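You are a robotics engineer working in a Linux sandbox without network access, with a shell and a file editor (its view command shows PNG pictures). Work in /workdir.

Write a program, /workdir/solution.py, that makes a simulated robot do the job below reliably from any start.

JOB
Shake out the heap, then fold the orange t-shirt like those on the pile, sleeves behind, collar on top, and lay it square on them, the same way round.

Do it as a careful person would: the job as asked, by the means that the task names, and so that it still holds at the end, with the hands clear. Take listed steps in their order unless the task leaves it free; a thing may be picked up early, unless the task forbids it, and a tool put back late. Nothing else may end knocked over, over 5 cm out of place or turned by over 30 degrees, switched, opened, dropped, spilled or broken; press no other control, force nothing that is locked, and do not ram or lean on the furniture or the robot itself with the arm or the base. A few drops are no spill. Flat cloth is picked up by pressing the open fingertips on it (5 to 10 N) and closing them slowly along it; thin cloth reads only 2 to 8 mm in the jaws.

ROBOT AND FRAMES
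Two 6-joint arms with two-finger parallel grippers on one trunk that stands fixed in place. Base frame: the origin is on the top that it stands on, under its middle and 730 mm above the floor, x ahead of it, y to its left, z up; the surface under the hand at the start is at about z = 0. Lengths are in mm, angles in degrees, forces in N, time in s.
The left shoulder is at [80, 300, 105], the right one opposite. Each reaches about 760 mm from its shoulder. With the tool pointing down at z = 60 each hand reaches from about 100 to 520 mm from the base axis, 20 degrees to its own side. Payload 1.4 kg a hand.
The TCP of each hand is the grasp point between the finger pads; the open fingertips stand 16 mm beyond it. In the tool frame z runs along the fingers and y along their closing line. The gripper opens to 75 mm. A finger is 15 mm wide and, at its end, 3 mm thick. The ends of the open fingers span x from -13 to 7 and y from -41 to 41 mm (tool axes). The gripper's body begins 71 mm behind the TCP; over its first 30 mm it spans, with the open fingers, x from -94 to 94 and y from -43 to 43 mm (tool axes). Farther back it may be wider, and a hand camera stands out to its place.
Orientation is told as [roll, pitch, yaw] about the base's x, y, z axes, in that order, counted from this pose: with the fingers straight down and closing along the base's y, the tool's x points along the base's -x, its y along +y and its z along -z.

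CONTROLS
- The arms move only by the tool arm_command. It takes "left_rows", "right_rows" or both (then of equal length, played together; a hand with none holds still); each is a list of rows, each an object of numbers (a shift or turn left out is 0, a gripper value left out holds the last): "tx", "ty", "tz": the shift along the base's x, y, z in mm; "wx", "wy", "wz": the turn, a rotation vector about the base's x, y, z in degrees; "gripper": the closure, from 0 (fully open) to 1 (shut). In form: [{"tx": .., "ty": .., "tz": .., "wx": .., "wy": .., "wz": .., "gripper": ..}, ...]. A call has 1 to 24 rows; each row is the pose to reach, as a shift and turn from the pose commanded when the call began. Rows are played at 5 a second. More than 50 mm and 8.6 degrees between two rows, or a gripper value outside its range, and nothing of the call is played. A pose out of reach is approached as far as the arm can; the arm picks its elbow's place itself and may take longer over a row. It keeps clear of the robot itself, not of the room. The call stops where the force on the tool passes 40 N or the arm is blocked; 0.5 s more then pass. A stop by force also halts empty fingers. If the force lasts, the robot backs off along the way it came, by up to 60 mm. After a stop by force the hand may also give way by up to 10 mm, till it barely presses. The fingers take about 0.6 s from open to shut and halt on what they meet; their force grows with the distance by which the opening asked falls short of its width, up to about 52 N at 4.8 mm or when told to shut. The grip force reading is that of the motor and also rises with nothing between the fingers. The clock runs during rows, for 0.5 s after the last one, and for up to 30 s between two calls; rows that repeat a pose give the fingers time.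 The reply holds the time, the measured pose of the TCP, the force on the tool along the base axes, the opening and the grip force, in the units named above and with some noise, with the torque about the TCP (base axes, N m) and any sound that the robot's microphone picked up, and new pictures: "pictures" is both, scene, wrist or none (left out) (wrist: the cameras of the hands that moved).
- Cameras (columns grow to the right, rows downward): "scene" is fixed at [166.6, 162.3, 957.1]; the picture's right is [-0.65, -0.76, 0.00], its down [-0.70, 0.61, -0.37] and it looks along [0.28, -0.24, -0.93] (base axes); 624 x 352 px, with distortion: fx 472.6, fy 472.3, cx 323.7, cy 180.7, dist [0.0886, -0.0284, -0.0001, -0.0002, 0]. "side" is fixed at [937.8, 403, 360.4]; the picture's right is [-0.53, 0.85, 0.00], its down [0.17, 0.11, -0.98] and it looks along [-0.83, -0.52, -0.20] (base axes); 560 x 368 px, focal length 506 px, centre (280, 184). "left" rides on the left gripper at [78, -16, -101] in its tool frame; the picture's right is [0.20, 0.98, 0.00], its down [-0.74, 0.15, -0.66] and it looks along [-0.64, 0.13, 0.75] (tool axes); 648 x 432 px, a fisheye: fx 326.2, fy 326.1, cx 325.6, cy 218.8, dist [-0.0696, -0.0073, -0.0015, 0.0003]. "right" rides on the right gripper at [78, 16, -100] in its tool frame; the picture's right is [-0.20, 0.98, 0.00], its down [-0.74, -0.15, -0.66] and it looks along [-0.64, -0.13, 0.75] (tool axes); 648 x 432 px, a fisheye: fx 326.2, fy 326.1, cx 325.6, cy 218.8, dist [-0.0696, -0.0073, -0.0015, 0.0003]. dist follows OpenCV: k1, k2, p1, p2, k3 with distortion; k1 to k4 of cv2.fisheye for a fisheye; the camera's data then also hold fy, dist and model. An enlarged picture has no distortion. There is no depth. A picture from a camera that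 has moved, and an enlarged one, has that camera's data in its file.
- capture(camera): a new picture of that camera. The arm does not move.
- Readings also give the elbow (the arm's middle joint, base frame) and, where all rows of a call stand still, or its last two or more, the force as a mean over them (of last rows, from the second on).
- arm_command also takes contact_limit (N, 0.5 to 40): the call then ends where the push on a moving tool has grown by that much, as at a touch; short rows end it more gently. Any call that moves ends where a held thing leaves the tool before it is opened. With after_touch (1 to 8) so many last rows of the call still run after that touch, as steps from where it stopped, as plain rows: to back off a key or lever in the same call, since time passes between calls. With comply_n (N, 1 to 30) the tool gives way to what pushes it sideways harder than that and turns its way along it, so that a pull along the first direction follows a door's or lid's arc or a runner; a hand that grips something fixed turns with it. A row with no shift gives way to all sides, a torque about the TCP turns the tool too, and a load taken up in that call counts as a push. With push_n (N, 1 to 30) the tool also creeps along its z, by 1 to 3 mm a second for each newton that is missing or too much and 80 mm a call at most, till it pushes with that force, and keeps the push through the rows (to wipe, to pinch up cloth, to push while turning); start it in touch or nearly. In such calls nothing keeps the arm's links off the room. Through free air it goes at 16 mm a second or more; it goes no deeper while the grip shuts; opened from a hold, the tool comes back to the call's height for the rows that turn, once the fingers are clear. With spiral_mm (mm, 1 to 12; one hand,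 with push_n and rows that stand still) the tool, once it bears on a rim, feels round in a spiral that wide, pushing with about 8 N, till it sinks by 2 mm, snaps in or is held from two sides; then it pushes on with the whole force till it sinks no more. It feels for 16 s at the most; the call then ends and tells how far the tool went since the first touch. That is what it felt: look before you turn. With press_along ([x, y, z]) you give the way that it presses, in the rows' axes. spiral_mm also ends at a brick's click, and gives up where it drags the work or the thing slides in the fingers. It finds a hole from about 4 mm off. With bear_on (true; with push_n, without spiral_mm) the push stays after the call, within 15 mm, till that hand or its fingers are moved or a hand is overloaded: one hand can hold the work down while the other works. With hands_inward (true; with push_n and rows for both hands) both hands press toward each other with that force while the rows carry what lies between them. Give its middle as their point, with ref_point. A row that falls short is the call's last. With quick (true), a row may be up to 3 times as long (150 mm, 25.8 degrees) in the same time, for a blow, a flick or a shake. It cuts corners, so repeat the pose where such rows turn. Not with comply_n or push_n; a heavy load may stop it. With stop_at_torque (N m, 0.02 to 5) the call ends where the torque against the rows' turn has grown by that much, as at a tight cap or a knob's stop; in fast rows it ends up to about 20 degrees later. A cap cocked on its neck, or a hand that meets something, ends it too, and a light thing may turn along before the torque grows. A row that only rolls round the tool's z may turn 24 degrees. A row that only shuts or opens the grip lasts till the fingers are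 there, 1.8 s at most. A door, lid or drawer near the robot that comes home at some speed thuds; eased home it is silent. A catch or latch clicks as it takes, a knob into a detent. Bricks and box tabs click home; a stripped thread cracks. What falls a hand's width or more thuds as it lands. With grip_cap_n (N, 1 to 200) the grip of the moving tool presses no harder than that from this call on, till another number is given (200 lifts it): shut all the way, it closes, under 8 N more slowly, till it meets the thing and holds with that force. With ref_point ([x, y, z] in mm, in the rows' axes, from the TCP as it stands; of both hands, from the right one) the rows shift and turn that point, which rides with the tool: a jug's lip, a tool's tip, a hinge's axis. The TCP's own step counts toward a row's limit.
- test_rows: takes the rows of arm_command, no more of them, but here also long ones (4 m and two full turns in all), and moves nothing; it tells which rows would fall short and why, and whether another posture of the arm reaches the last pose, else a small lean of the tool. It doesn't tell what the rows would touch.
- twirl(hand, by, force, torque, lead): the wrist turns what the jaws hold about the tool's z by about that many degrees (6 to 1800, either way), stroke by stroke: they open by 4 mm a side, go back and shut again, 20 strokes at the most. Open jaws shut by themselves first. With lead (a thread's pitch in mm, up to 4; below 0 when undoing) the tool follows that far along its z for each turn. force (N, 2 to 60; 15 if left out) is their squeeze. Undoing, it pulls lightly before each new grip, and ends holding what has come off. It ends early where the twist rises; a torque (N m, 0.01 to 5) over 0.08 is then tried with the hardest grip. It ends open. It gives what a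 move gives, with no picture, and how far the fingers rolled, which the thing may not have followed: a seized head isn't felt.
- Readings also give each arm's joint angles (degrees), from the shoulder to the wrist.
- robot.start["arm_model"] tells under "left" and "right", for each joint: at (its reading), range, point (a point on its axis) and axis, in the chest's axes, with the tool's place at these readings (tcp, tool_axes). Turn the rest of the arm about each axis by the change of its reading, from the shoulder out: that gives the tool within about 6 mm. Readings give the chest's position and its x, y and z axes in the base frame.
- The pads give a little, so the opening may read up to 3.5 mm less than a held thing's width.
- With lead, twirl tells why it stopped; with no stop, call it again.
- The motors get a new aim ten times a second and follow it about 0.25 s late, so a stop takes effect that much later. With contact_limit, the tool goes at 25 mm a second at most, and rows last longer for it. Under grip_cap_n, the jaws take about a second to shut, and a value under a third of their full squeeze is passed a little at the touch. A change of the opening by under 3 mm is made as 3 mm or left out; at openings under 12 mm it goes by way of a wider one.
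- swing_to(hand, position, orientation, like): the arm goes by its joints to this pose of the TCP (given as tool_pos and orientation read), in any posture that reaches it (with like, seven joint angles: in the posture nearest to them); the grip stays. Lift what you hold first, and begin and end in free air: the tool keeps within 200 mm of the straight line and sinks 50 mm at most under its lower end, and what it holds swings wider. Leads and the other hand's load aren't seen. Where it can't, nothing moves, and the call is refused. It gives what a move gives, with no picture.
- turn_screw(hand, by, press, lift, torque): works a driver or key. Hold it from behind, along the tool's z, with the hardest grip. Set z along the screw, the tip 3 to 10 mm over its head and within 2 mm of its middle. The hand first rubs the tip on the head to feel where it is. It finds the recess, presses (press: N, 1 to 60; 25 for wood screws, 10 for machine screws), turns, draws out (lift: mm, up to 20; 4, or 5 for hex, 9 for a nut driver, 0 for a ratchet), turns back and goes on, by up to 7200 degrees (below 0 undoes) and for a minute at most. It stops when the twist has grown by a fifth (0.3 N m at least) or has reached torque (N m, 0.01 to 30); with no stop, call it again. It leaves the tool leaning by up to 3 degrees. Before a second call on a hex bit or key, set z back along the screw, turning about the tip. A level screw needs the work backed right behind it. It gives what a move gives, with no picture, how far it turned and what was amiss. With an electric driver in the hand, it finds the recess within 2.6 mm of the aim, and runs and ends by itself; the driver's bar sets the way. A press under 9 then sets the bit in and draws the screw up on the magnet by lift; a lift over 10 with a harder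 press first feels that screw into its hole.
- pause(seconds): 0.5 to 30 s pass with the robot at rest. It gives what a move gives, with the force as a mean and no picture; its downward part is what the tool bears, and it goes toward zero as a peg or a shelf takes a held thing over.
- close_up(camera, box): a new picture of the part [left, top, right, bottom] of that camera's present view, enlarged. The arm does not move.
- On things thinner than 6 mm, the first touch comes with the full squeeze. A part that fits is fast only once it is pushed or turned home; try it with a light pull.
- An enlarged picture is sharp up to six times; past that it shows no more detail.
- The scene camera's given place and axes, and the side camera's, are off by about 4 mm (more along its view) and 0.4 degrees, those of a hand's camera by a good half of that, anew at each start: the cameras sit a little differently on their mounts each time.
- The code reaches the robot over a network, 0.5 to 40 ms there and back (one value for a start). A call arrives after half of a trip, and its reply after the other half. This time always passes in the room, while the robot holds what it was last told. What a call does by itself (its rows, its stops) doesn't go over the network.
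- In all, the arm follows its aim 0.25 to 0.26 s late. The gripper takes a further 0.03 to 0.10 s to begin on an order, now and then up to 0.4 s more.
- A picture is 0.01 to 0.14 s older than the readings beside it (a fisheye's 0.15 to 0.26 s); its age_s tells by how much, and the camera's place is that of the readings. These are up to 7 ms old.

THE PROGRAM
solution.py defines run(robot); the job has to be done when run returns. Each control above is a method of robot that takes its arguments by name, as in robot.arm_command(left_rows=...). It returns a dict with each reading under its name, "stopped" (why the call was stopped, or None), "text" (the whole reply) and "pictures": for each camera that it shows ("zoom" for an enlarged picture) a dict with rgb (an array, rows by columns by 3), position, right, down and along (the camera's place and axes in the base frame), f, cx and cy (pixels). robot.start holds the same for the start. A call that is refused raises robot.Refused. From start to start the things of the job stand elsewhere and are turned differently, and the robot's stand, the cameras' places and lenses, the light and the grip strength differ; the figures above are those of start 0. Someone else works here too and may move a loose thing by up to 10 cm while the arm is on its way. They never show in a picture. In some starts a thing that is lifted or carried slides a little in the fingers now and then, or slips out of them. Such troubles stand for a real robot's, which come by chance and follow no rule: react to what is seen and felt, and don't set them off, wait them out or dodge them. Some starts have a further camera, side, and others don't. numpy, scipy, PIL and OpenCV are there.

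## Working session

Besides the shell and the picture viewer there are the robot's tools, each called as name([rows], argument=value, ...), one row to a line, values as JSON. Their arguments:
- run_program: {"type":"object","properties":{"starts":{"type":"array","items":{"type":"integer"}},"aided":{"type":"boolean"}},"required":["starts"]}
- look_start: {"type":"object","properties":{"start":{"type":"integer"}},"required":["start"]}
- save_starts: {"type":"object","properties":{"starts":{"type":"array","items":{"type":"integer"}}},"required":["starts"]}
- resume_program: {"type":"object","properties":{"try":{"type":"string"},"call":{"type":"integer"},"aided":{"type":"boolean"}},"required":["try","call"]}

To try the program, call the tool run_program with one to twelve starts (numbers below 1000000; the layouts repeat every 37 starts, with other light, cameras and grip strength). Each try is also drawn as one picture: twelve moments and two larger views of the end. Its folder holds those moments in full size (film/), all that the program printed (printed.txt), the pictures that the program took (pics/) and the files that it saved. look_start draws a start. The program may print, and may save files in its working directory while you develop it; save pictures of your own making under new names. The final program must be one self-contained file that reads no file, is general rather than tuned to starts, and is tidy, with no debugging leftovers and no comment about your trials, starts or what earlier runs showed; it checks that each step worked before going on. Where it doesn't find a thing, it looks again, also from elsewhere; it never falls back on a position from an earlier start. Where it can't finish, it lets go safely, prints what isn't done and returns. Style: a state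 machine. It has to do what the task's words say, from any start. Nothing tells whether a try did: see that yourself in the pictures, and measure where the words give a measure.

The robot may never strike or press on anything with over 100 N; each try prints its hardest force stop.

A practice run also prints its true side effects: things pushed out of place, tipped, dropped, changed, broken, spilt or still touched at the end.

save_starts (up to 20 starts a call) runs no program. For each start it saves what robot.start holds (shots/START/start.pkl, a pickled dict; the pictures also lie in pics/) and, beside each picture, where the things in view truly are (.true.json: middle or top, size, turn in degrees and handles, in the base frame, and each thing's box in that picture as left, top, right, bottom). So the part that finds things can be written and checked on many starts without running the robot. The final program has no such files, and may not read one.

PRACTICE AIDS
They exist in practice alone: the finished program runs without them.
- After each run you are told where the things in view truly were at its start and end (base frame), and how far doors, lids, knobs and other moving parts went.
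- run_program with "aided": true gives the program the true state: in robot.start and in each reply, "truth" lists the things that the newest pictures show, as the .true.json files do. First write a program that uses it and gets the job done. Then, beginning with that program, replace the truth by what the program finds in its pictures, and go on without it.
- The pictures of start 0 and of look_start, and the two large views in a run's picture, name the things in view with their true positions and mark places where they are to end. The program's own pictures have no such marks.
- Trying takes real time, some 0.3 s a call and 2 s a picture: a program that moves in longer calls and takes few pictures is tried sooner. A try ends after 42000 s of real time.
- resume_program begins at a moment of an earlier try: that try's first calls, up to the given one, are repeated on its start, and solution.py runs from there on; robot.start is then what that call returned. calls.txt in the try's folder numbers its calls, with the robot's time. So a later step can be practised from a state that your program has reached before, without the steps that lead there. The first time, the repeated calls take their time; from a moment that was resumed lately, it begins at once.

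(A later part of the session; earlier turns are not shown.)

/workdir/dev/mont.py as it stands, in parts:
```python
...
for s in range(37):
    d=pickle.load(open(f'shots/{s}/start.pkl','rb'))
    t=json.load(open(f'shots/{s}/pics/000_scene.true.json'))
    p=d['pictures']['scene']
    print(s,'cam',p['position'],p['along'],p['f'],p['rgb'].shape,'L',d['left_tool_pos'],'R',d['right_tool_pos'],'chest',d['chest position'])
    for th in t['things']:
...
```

View /workdir/dev/m0.png

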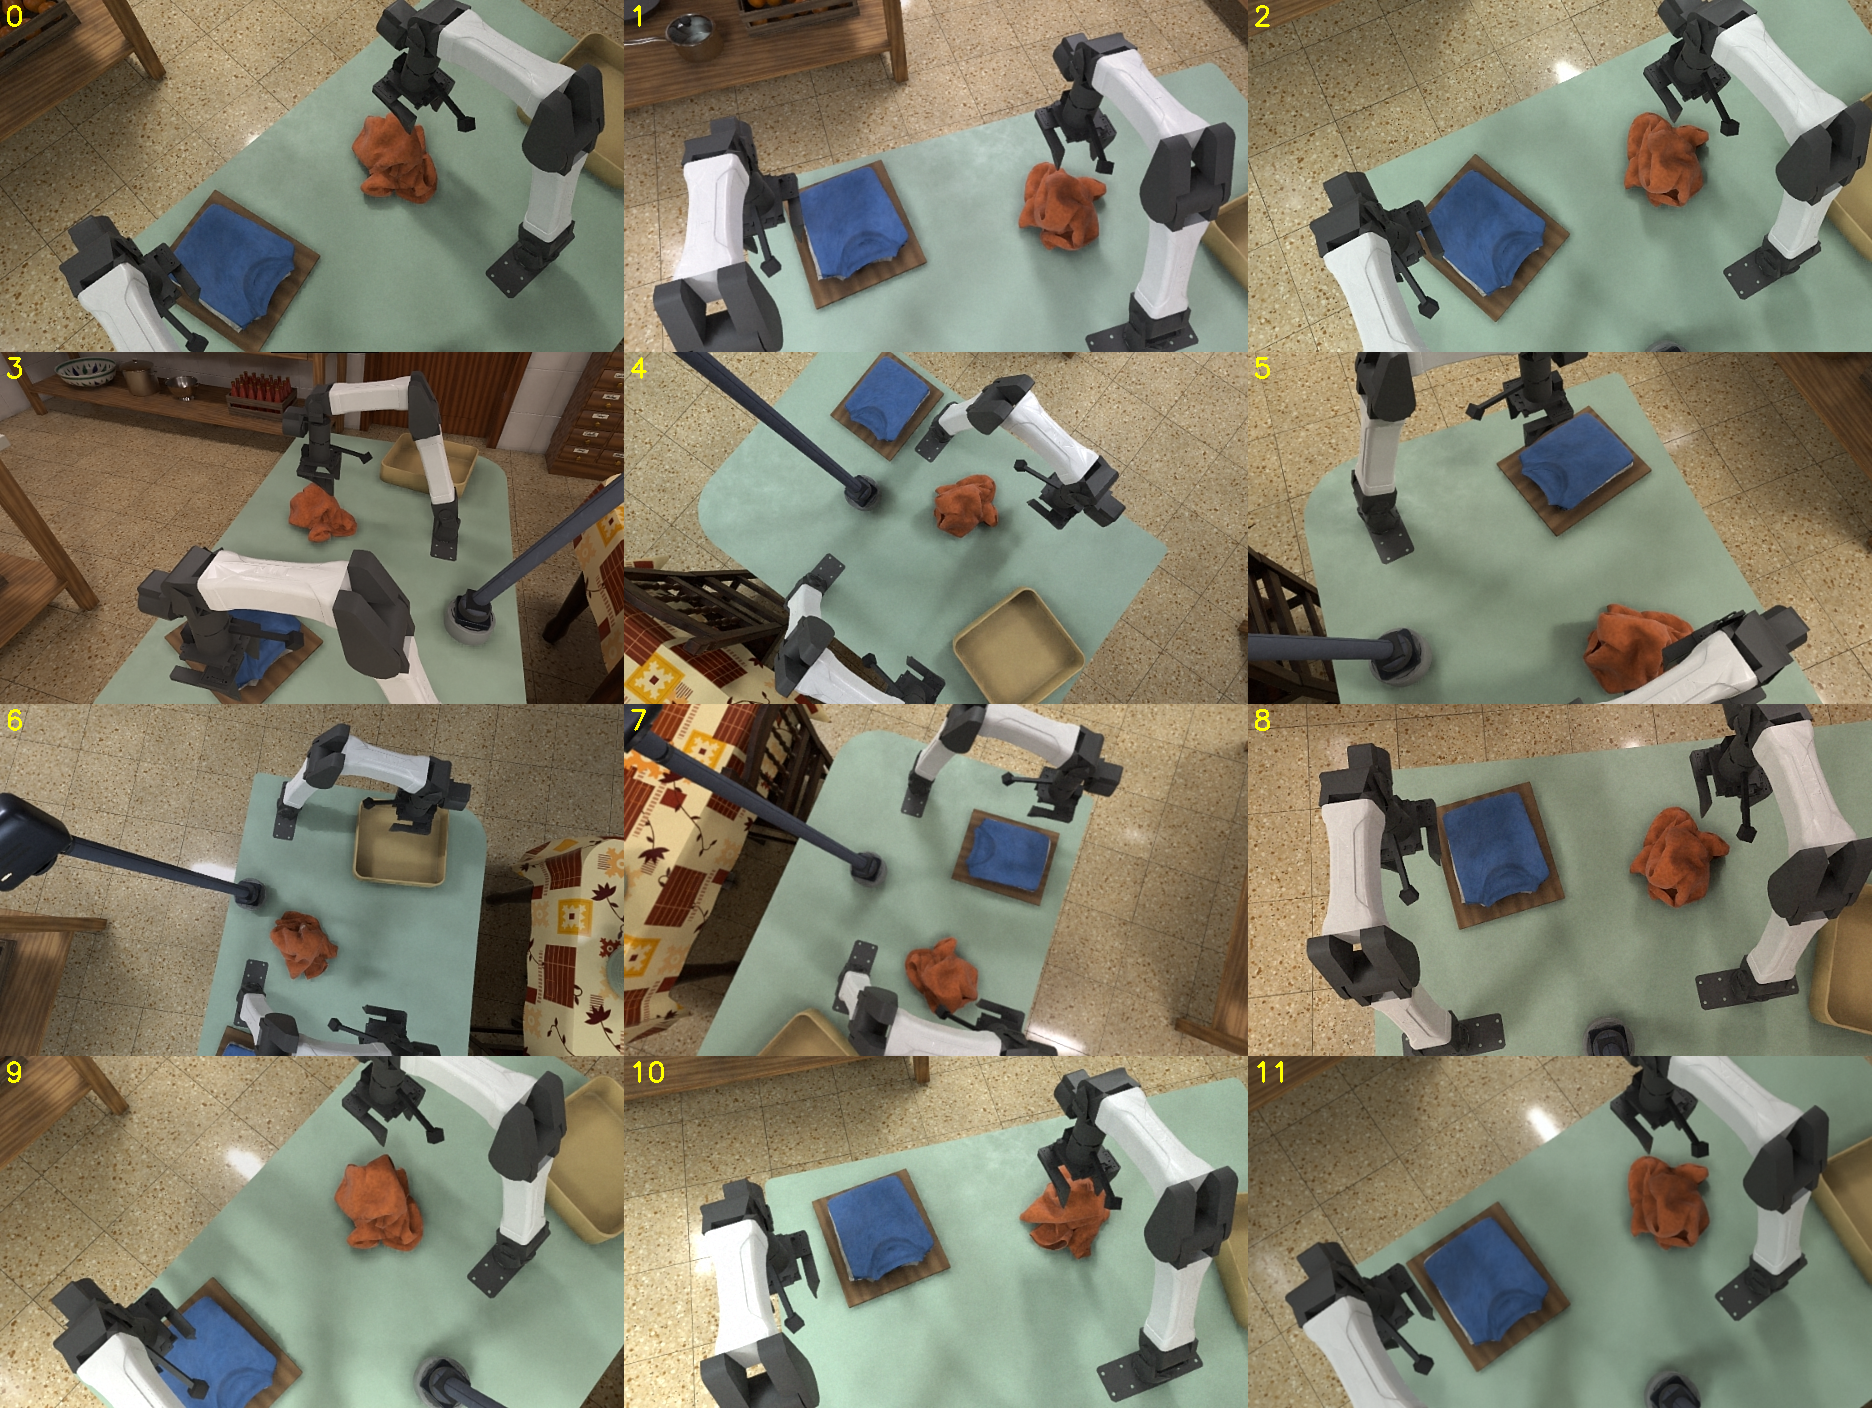

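View /workdir/dev/m12.png

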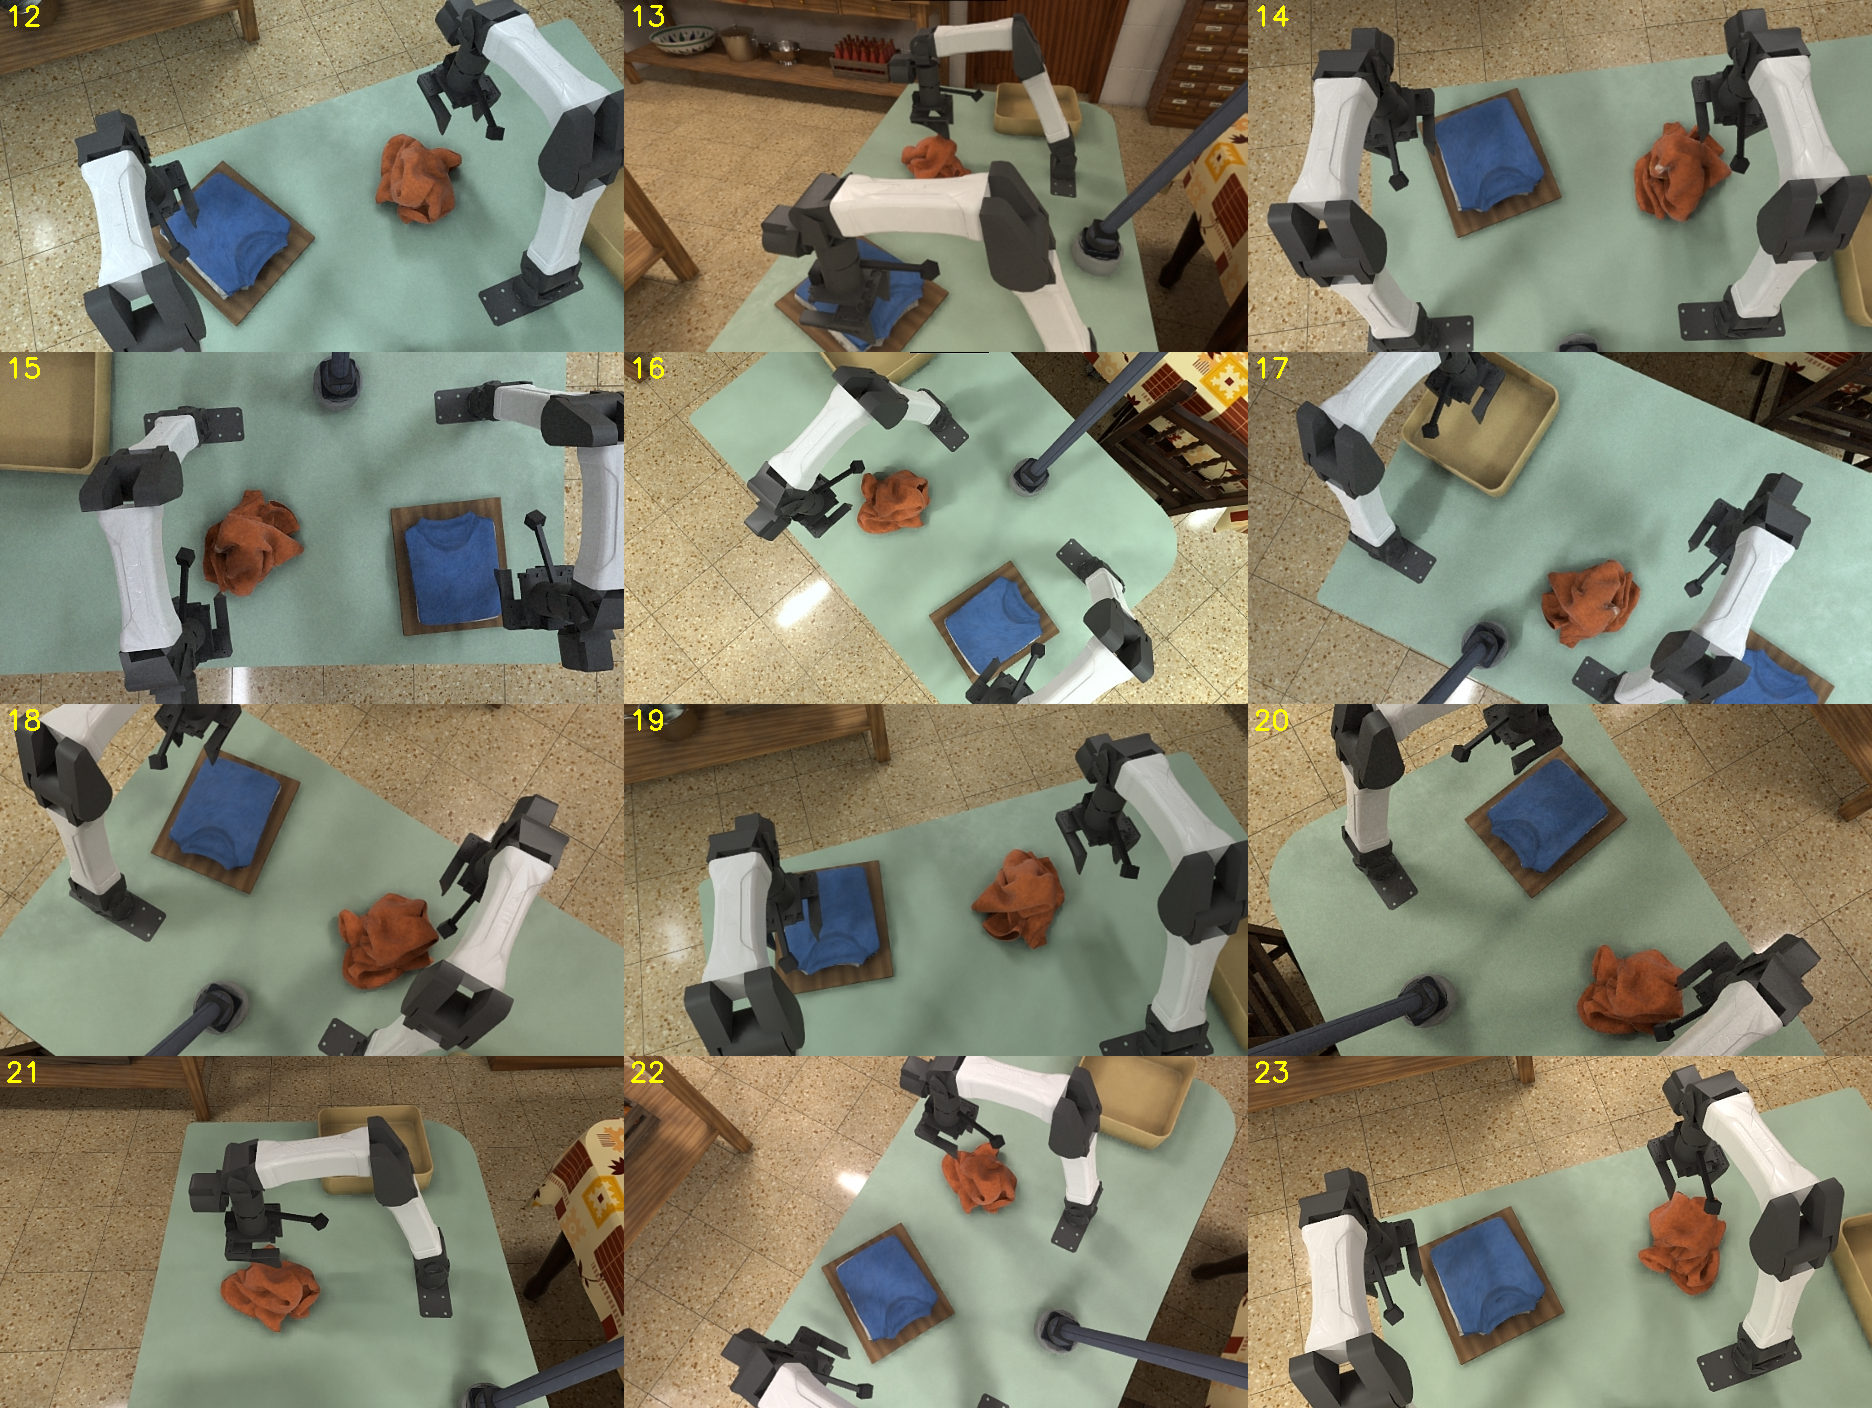

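View /workdir/dev/m24.png

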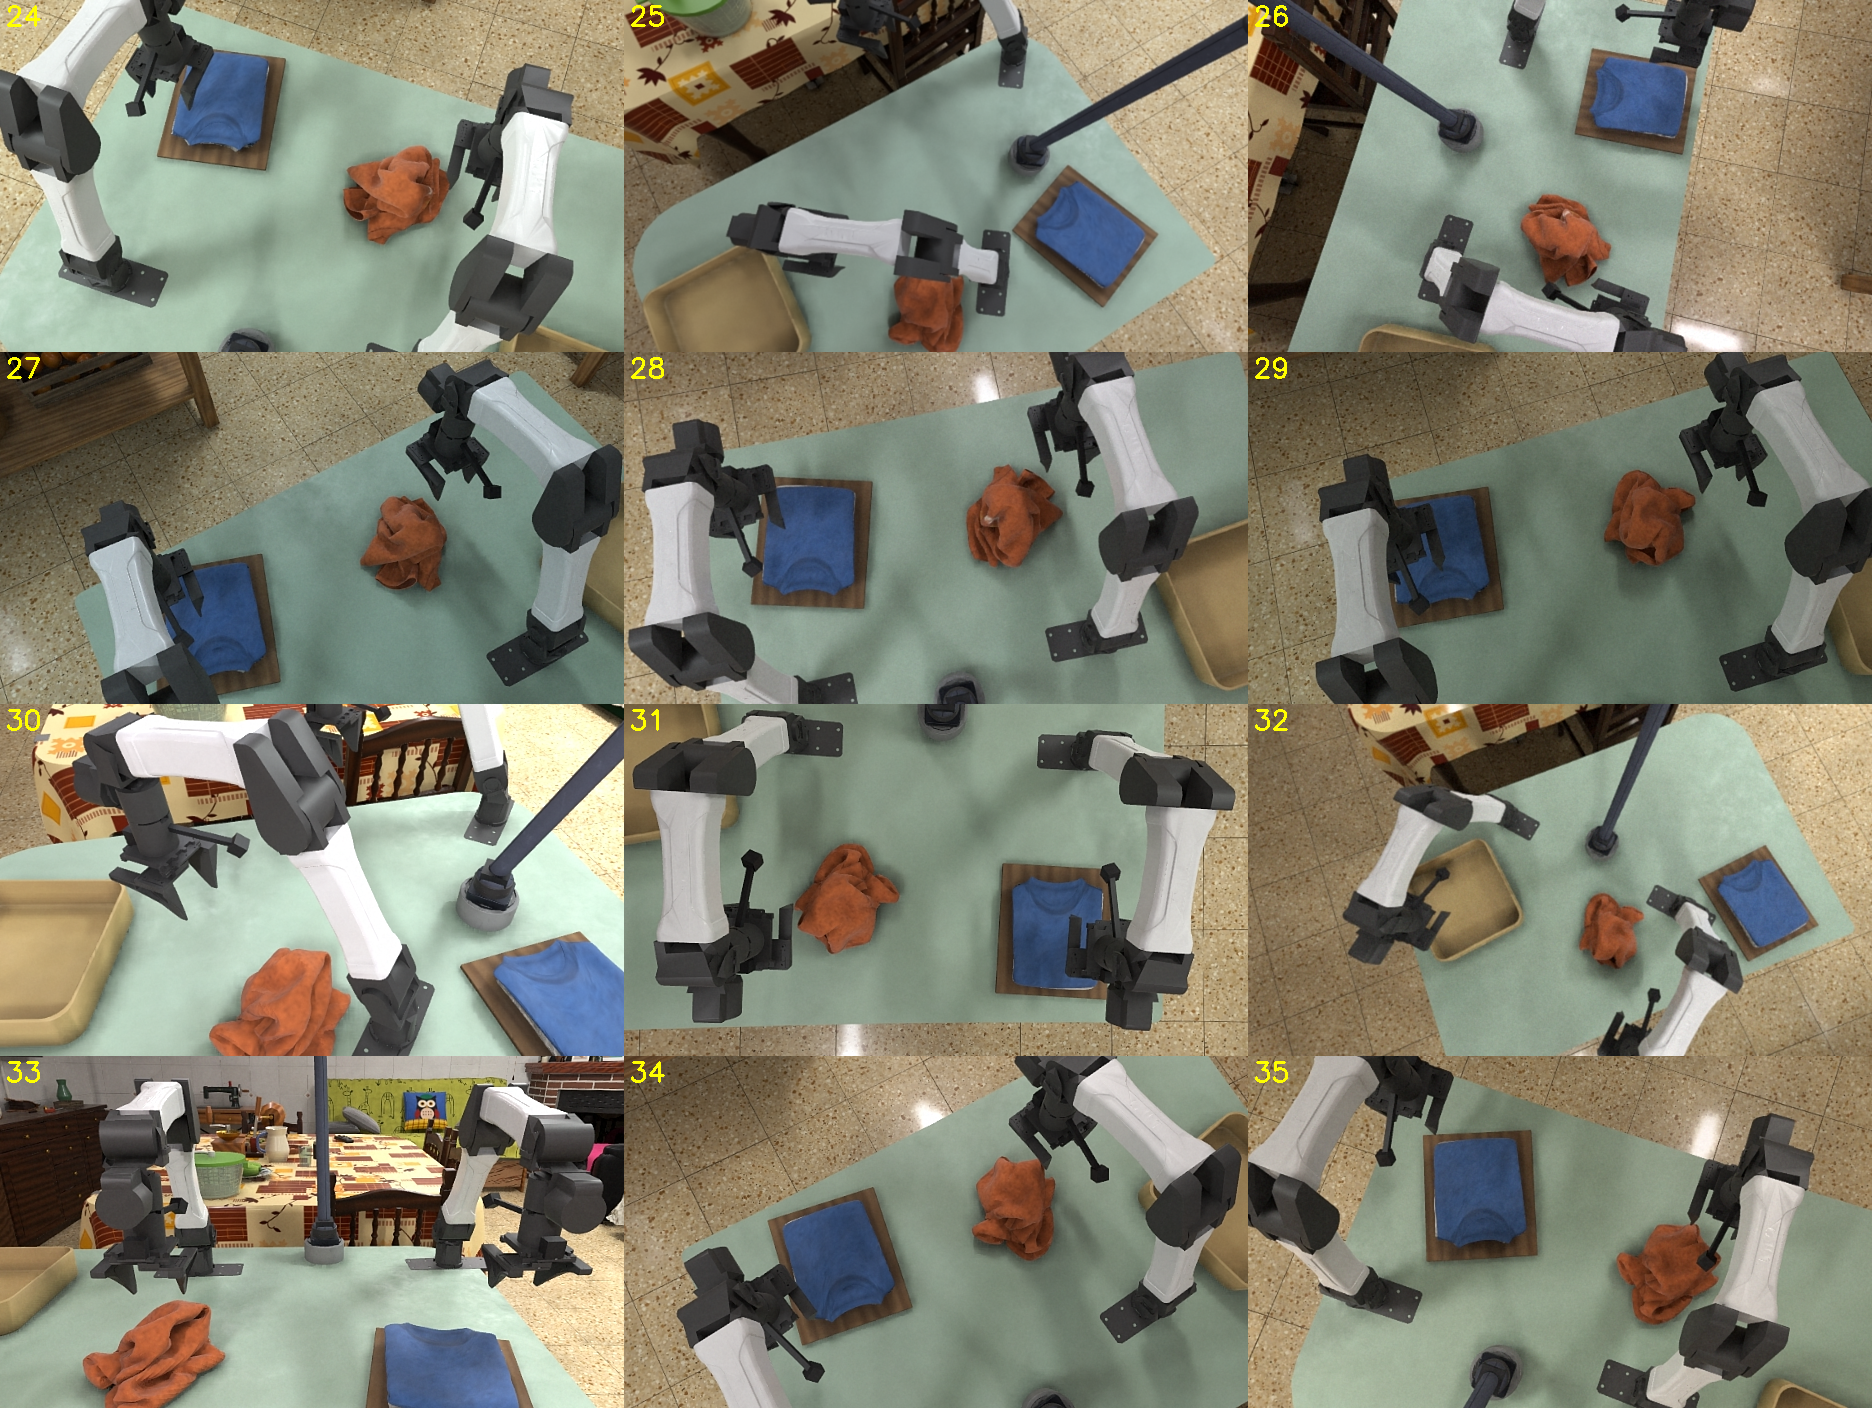

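```bash
cd /workdir; cat > dev/cam.py <<'E'
import numpy as np, cv2
def project(p, P):
    P=np.asarray(P,float); d=P-np.asarray(p['position'])
    x=d@np.asarray(p['right']); y=d@np.asarray(p['down']); z=d@np.asarray(p['along'])
    m=p.get('model'); fx=p['f']; fy=p.get('fy',fx)
    if m=='fisheye':
        r=np.hypot(x,y)+1e-9; th=np.arctan2(r,z); k=p['dist']
        td=th*(1+k[0]*th**2+k[1]*th**4+k[2]*th**6+k[3]*th**8)
        u=x/r*td; v=y/r*td; ok=th<1.15
    else:
        zz=np.maximum(z,1e-3); u=x/zz; v=y/zz; r2=u*u+v*v; ok=(z>1)&(r2<1.6)
        if m=='radial':
            k=p['dist']; s=1+k[0]*r2+k[1]*r2**2+k[4]*r2**3
            u,v=u*s+2*k[2]*u*v+k[3]*(r2+2*u*u), v*s+k[2]*(r2+2*v*v)+2*k[3]*u*v
    return np.stack([u*fx+p['cx'],v*fy+p['cy']],-1),ok
def ortho(p,x0=-400,x1=800,y0=-900,y1=900,res=3,z=0):
    xs=np.arange(x1,x0,-res); ys=np.arange(y1,y0,-res)
    X,Y=np.meshgrid(xs,ys,indexing='ij')
    uv,ok=project(p,np.stack([X,Y,np.full(X.shape,z)],-1))
    uv[~ok]=-10
    return cv2.remap(p['rgb'],uv[...,0].astype('f4'),uv[...,1].astype('f4'),cv2.INTER_LINEAR)
E
cat > dev/mont2.py <<'E'
import pickle,json,numpy as np,cv2,sys
sys.path.insert(0,'dev')
from cam import *
ims=[]
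for s in [0,3,7,9,10,16,22,33,35,4,32,6,17,25,30,21]:
    d=pickle.load(open(f'shots/{s}/start.pkl','rb'))
    im=ortho(d['pictures']['scene'],res=4)
    for x in range(-400,801,200): cv2.line(im,(0,(800-x)//4),(450,(800-x)//4),(255,255,255) if x==0 else (120,120,120),1)
    for y in range(-800,801,200): cv2.line(im,((900-y)//4,0),((900-y)//4,300),(255,255,255) if y==0 else (120,120,120),1)
    cv2.putText(im,str(s),(5,25),0,0.9,(255,255,0),2)
    ims.append(im)
m=np.vstack([np.hstack(ims[i:i+4]) for i in range(0,16,4)])
cv2.imwrite('dev/m.png',m[:,:,::-1])
for s in range(37):
    d=pickle.load(open(f'shots/{s}/start.pkl','rb'))
    p=d['pictures'].get('side')
    t=json.load(open(f'shots/{s}/pics/000_scene.true.json'))['things'][0]
    print(s,list(d['pictures']),p['position'] if p else None,t['lies_open'],t['own_corners'],t['neck'])
E
python3 dev/mont2.py
```

```text
0 ['scene', 'right', 'left', 'side'] [937.8 403.  360.4] 0.2 [[386.0, -284.0, 2.0], [380.0, -221.0, 1.0], [374.0, -143.0, 1.0], [458.0, -262.0, 1.0]] [379.0, -210.0, 51.0]
1 ['scene', 'right', 'left', 'side'] [813.5 483.4 499.5] 0.19 [[359.0, -220.0, 2.0], [363.0, -282.0, 1.0], [366.0, -361.0, 1.0], [286.0, -239.0, 1.0]] [363.0, -294.0, 51.0]
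2 ['scene', 'right', 'left', 'side'] [1024.9  171.2  405.5] 0.19 [[360.0, -180.0, 2.0], [357.0, -243.0, 1.0], [352.0, -321.0, 1.0], [285.0, -192.0, 1.0]] [356.0, -255.0, 51.0]
3 ['scene', 'right', 'left', 'side'] [1056.2  142.6  449.4] 0.2 [[418.0, -305.0, 2.0], [417.0, -242.0, 1.0], [417.0, -164.0, 1.0], [492.0, -288.0, 1.0]] [417.0, -230.0, 51.0]
4 ['scene', 'right', 'left', 'side'] [-377.   498.3  406. ] 0.19 [[212.0, 168.0, 2.0], [274.0, 172.0, 1.0], [353.0, 175.0, 1.0], [231.0, 95.0, 1.0]] [286.0, 172.0, 51.0]
5 ['scene', 'right', 'left', 'side'] [1053.2 -113.1  372.6] 0.19 [[406.0, -154.0, 2.0], [402.0, -216.0, 1.0], [396.0, -294.0, 1.0], [331.0, -164.0, 1.0]] [401.0, -228.0, 51.0]
6 ['scene', 'right', 'left', 'side'] [-301.4 -622.4  434.6] 0.21 [[122.0, -125.0, 2.0], [177.0, -120.0, 2.0], [223.0, -217.0, 1.0], [133.0, -47.0, 1.0]] [292.0, -132.0, 2.0]
7 ['scene', 'right', 'left', 'side'] [1323.4   59.3  617.9] 0.2 [[285.0, -273.0, 2.0], [286.0, -210.0, 1.0], [289.0, -132.0, 1.0], [360.0, -259.0, 1.0]] [287.0, -198.0, 51.0]
8 ['scene', 'right', 'left', 'side'] [1011.9  184.3  427.9] 0.19 [[351.0, -170.0, 2.0], [348.0, -233.0, 1.0], [343.0, -311.0, 1.0], [276.0, -182.0, 1.0]] [347.0, -244.0, 51.0]
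9 ['scene', 'right', 'left', 'side'] [1217.9 -434.7  656.5] 0.2 [[322.0, -234.0, 2.0], [317.0, -171.0, 1.0], [311.0, -93.0, 1.0], [395.0, -212.0, 1.0]] [316.0, -160.0, 51.0]
10 ['scene', 'right', 'left', 'side'] [1102.2  146.9  469. ] 0.21 [[487.0, -319.0, 2.0], [431.0, -316.0, 2.0], [398.0, -214.0, 1.0], [466.0, -394.0, 1.0]] [319.0, -290.0, 2.0]
11 ['scene', 'right', 'left', 'side'] [1019.1  -43.   437.8] 0.19 [[313.0, -206.0, 2.0], [312.0, -269.0, 1.0], [309.0, -347.0, 1.0], [238.0, -220.0, 1.0]] [311.0, -280.0, 51.0]
12 ['scene', 'right', 'left', 'side'] [1352.  -164.3  492.4] 0.19 [[361.0, -153.0, 2.0], [362.0, -215.0, 1.0], [362.0, -294.0, 1.0], [287.0, -169.0, 1.0]] [362.0, -227.0, 51.0]
13 ['scene', 'right', 'left', 'side'] [1075.9  157.9  362.8] 0.21 [[502.0, -254.0, 2.0], [447.0, -255.0, 2.0], [406.0, -156.0, 1.0], [487.0, -331.0, 1.0]] [333.0, -238.0, 2.0]
14 ['scene', 'right', 'left', 'side'] [1044.5  -50.   390. ] 0.21 [[294.0, -236.0, 2.0], [349.0, -228.0, 2.0], [400.0, -322.0, 1.0], [300.0, -158.0, 1.0]] [464.0, -233.0, 2.0]
15 ['scene', 'right', 'left', 'side'] [1000.1   30.7  502.7] 0.21 [[378.0, -215.0, 2.0], [322.0, -214.0, 2.0], [285.0, -114.0, 1.0], [360.0, -291.0, 1.0]] [209.0, -193.0, 2.0]
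16 ['scene', 'right', 'left', 'side'] [1017.4  -42.5  418.6] 0.19 [[320.0, -166.0, 2.0], [320.0, -229.0, 1.0], [318.0, -307.0, 1.0], [245.0, -181.0, 1.0]] [319.0, -240.0, 51.0]
17 ['scene', 'right', 'left', 'side'] [1305.4  -24.   644.1] 0.21 [[267.0, -138.0, 2.0], [212.0, -148.0, 2.0], [157.0, -56.0, 1.0], [264.0, -216.0, 1.0]] [97.0, -148.0, 2.0]
18 ['scene', 'right', 'left', 'side'] [1222.9  437.2  640.4] 0.2 [[269.0, -261.0, 2.0], [271.0, -199.0, 1.0], [274.0, -120.0, 1.0], [344.0, -248.0, 1.0]] [272.0, -187.0, 51.0]
19 ['scene', 'right', 'left', 'side'] [920.3 389.5 450.5] 0.21 [[479.0, -160.0, 2.0], [424.0, -166.0, 2.0], [375.0, -71.0, 1.0], [470.0, -238.0, 1.0]] [309.0, -158.0, 2.0]
20 ['scene', 'right', 'left', 'side'] [1022.2  158.7  427.9] 0.2 [[322.0, -268.0, 2.0], [325.0, -205.0, 1.0], [331.0, -127.0, 1.0], [397.0, -257.0, 1.0]] [327.0, -193.0, 51.0]
21 ['scene', 'right', 'left', 'side'] [1052.7  124.3  350.7] 0.19 [[423.0, -212.0, 2.0], [427.0, -275.0, 1.0], [431.0, -353.0, 1.0], [350.0, -232.0, 1.0]] [427.0, -286.0, 51.0]
22 ['scene', 'right', 'left', 'side'] [956.  296.1 465. ] 0.19 [[337.0, -228.0, 2.0], [337.0, -291.0, 1.0], [334.0, -369.0, 1.0], [263.0, -242.0, 1.0]] [336.0, -302.0, 51.0]
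23 ['scene', 'right', 'left', 'side'] [-127.2 -627.8  458.7] 0.2 [[315.0, -326.0, 2.0], [315.0, -263.0, 1.0], [317.0, -185.0, 1.0], [390.0, -311.0, 1.0]] [316.0, -252.0, 51.0]
24 ['scene', 'right', 'left', 'side'] [1041.1   -6.4  402.7] 0.21 [[456.0, -179.0, 2.0], [400.0, -180.0, 2.0], [360.0, -80.0, 1.0], [440.0, -256.0, 1.0]] [287.0, -161.0, 2.0]
25 ['scene', 'right', 'left', 'side'] [ 89.4 861.5 364.4] 0.19 [[163.0, 374.0, 2.0], [211.0, 414.0, 1.0], [272.0, 464.0, 1.0], [223.0, 327.0, 1.0]] [220.0, 422.0, 51.0]
26 ['scene', 'right', 'left', 'side'] [1303.5 -351.4  510.6] 0.21 [[243.0, -183.0, 2.0], [299.0, -176.0, 2.0], [350.0, -270.0, 1.0], [251.0, -105.0, 1.0]] [414.0, -181.0, 2.0]
27 ['scene', 'right', 'left', 'side'] [962.  315.9 434.8] 0.21 [[434.0, -186.0, 2.0], [379.0, -193.0, 2.0], [328.0, -99.0, 1.0], [426.0, -265.0, 1.0]] [264.0, -187.0, 2.0]
28 ['scene', 'right', 'left', 'side'] [ 979.9 -239.3  412.3] 0.21 [[267.0, -182.0, 2.0], [323.0, -179.0, 2.0], [366.0, -277.0, 1.0], [281.0, -105.0, 1.0]] [437.0, -194.0, 2.0]
29 ['scene', 'right', 'left', 'side'] [1368.4  -85.5  504.2] 0.19 [[406.0, -117.0, 2.0], [409.0, -180.0, 1.0], [412.0, -258.0, 1.0], [332.0, -136.0, 1.0]] [409.0, -191.0, 51.0]
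30 ['scene', 'right', 'left', 'side'] [-668.4  575.3  478.6] 0.19 [[161.0, 342.0, 2.0], [207.0, 384.0, 1.0], [266.0, 436.0, 1.0], [222.0, 297.0, 1.0]] [216.0, 392.0, 51.0]
31 ['scene', 'right', 'left', 'side'] [1043.    73.3  381.4] 0.2 [[380.0, -226.0, 2.0], [375.0, -163.0, 1.0], [370.0, -85.0, 1.0], [453.0, -205.0, 1.0]] [374.0, -152.0, 51.0]
32 ['scene', 'right', 'left', 'side'] [1131.5  -99.4  366.5] 0.2 [[251.0, 109.0, 2.0], [201.0, 147.0, 1.0], [140.0, 196.0, 1.0], [284.0, 177.0, 1.0]] [192.0, 154.0, 51.0]
33 ['scene', 'right', 'left', 'side'] [-240.7 -479.1  459.8] 0.19 [[457.0, -249.0, 2.0], [457.0, -312.0, 1.0], [454.0, -390.0, 1.0], [383.0, -264.0, 1.0]] [456.0, -324.0, 51.0]
34 ['scene', 'right', 'left', 'side'] [1018.4   89.3  485.8] 0.2 [[359.0, -237.0, 2.0], [363.0, -175.0, 1.0], [368.0, -97.0, 1.0], [435.0, -226.0, 1.0]] [364.0, -163.0, 51.0]
35 ['scene', 'right', 'left', 'side'] [852.8 474.6 411.7] 0.2 [[298.0, -308.0, 2.0], [295.0, -245.0, 1.0], [292.0, -167.0, 1.0], [371.0, -289.0, 1.0]] [294.0, -233.0, 51.0]
36 ['scene', 'right', 'left', 'side'] [1058.7  -59.4  388.8] 0.21 [[337.0, -219.0, 2.0], [391.0, -210.0, 2.0], [446.0, -302.0, 1.0], [341.0, -141.0, 1.0]] [507.0, -211.0, 2.0]
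```

View /workdir/dev/m.png

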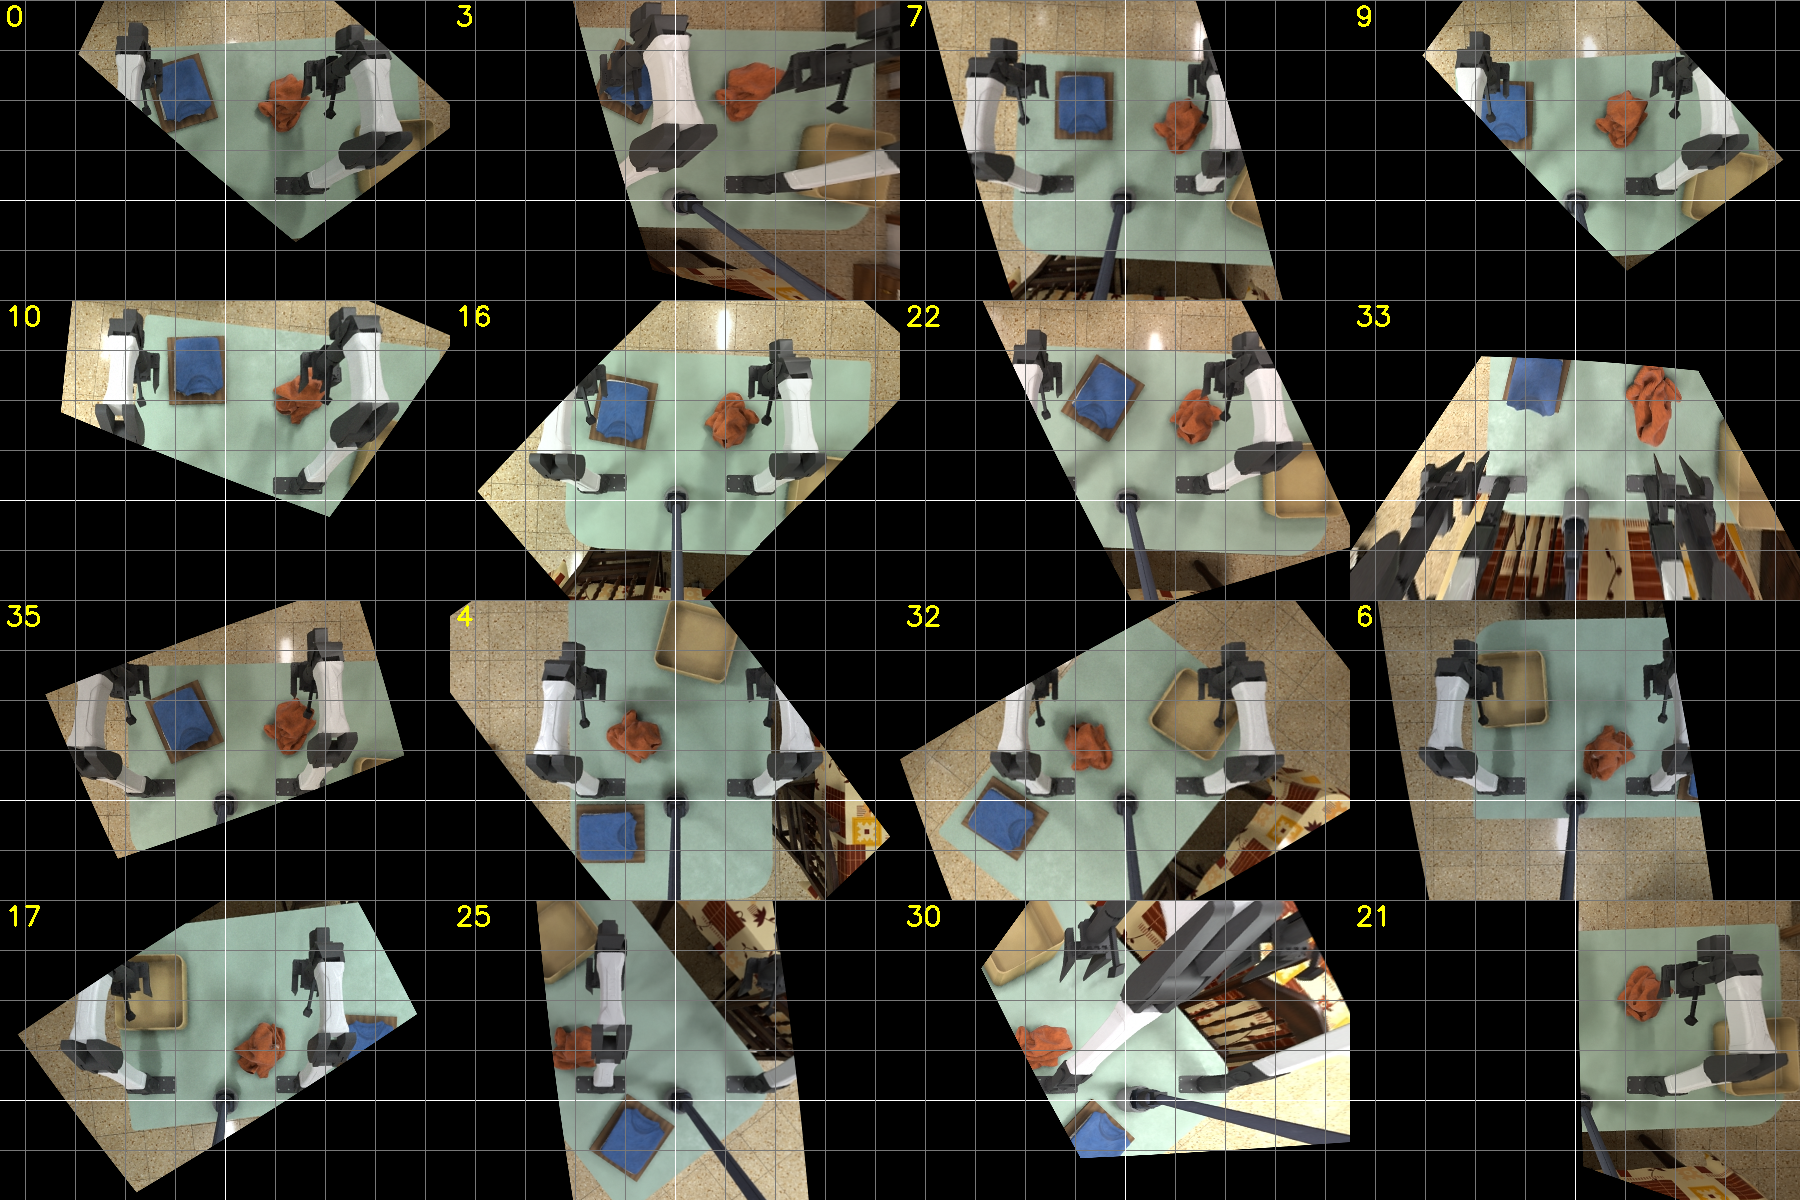

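```bash
cd /workdir; cat > solution.py <<'E'
import numpy as np, time
def run(robot):
    s=robot.start
    print([k for k in dir(robot) if not k.startswith('_')])
    sh=[t for t in s['truth'] if 'orange' in t['name']][0] if isinstance(s['truth'],list) else s['truth']
    print(s['truth'])
    def go(hand,d,n,g=None,**kw):
        rows=[]
        for i in range(1,n+1):
            r=dict(tx=d[0]*i/n,ty=d[1]*i/n,tz=d[2]*i/n)
            if g is not None: r['gripper']=g
            rows.append(r)
        t=time.time()
        r=robot.arm_command(**{hand+'_rows':rows},**kw)
        print('---',hand,d,'real',round(time.time()-t,1)); print(r['text']); print(r.get('truth',[None])[:1])
        return r
    c=np.array(sh['centre']); p=np.array(s['right_tool_pos'])
    go('right',[0,0,60],2)
    go('right',[c[0]-p[0],c[1]-p[1],0],3)
    go('right',[0,0,-120],5,pictures='both')
    go('right',[0,0,0],4,g=1)
    go('right',[0,0,250],8,pictures='both')
    r=go('right',[0,0,100],4,pictures='both')
    print(list(r.keys()))
    print(robot.test_rows(right_rows=[dict(tz=100),dict(tz=200),dict(tz=300)]))
E
```

```text
(no output)
```

run_program(starts=[0], aided=true)

```text
start 0: the program ran to its end; ended at 9 s after 7 calls; force stops 0; side effects: feria tee is still touched; picture: runs/003_start0/film.png
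truly, at the start (base frame, mm): orange t-shirt middle [396.0, -240.0, 32.0], its own corners (two of the hem, then the upper outer ends) [[386.0, -284.0, 2.0], [380.0, -221.0, 1.0], [374.0, -143.0, 1.0], [458.0, -262.0, 1.0]], the middle of its top edge [379.0, -210.0, 51.0], 20% lying open; folded blue t-shirt middle [431.0, 169.0, 39.0], turned 108.0 degrees; folded white t-shirt middle [429.0, 171.0, 18.0], turned 105.0 degrees; linen board middle [431.0, 175.0, 4.0], turned 107.0 degrees; small wash basket middle [172.0, -657.0, 33.0], turned 94.0 degrees
truly, at the end (base frame, mm): orange t-shirt middle [398.0, -240.0, 112.0], its own corners (two of the hem, then the upper outer ends) [[388.0, -255.0, 3.0], [395.0, -230.0, 49.0], [392.0, -190.0, 34.0], [491.0, -240.0, 40.0]], the middle of its top edge [381.0, -224.0, 134.0], 13% lying open; folded blue t-shirt middle [431.0, 169.0, 39.0], turned 108.0 degrees; folded white t-shirt middle [429.0, 171.0, 18.0], turned 105.0 degrees; linen board middle [431.0, 175.0, 4.0], turned 107.0 degrees
: [-0.02, -0.04, -0.03]
right_width: 13.6
right_finger_force: 50.2
right_joint angles: [7.5, 27.0, 0.0, 67.1, 87.5, 89.6, 7.8]
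right_elbow: [198.9, -282.0, 339.9]
right hand out of reach, approached as far as the arm can: row 1 (row 1: joint 4 at its end (1 is at the shoulder); short by 25.0 mm and 0.0 degrees)
right joints allow a turn about the tool's z of: [110.0, -130.0]
chest position: [0.0, -0.1, 105.0]
chest axes: [[1.0, 0.0, 0.0], [0.0, 1.0, 0.0], [0.0, 0.0, 1.0]]
[{'name': 'orange t-shirt', 'centre': [398.0, -240.0, 112.0], 'corners': [[279.0, -216.0, 53.0], [318.0, -274.0, 70.0], [492.0, -253.0, 61.0], [469.0, -186.0, 119.0]], 'top_z': 183.0, 'own_corners': [[388.0, -255.0, 2.0], [395.0, -230.0, 49.0], [392.0, -192.0, 34.0], [491.0, -240.0, 40.0]], 'lies_open': 0.13, 'neck': [381.0, -224.0, 134.0]}]
['stopped', 'text', 'time_s', 'left_tool_pos', 'left_orientation', 'left_contact_force', 'left_torque', 'left_width', 'left_finger_force', 'left_joint angles', 'left_elbow', 'right_tool_pos', 'right_orientation', 'right_contact_force', 'right_torque', 'right_width', 'right_finger_force', 'right_joint angles', 'right_elbow', 'right hand out of reach, approached as far as the arm can', "right joints allow a turn about the tool's z of", 'chest position', 'chest axes', 'truth', 'pictures']
{'stopped': None, 'text': 'right hand would fall short: row 1, 2, 3 (row 1: joint 4 at its end (1 is at the shoulder); short by 99.0 mm and 0.0 degrees; no clear posture reaches the last pose from here)', 'right hand would fall short': 'row 1, 2, 3 (row 1: joint 4 at its end (1 is at the shoulder); short by 99.0 mm and 0.0 degrees; no clear posture reaches the last pose from here)', 'truth': [{'name': 'orange t-shirt', 'centre': [398.0, -240.0, 112.0], 'corners': [[279.0, -216.0, 53.0], [317.0, -274.0, 70.0], [492.0, -253.0, 61.0], [469.0, -186.0, 119.0]], 'top_z': 183.0, 'own_corners': [[388.0, -255.0, 3.0],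 [395.0, -230.0, 49.0], [392.0, -191.0, 34.0], [491.0, -240.0, 40.0]], 'lies_open': 0.13, 'neck': [381.0, -224.0, 134.0]}, {'name': 'folded blue t-shirt', 'centre': [431.0, 169.0, 39.0], 'size': [189.0, 229.0, 21.0], 'yaw': 108.0, 'tilt': 0, 'foot_top_z': [29.0, 50.0]}, {'name': 'folded white t-shirt', 'centre': [429.0, 171.0, 18.0], 'size': [189.0, 229.0, 21.0], 'yaw': 105.0, 'tilt': 0, 'foot_top_z': [6.0, 30.0]}, {'name': 'linen board', 'centre': [431.0, 175.0, 4.0], 'size': [230.0, 270.0, 8.0], 'yaw': 107.0, 'tilt': 0, 'foot_top_z': [0.0, 8.0]}], 'pictures': {}}
```

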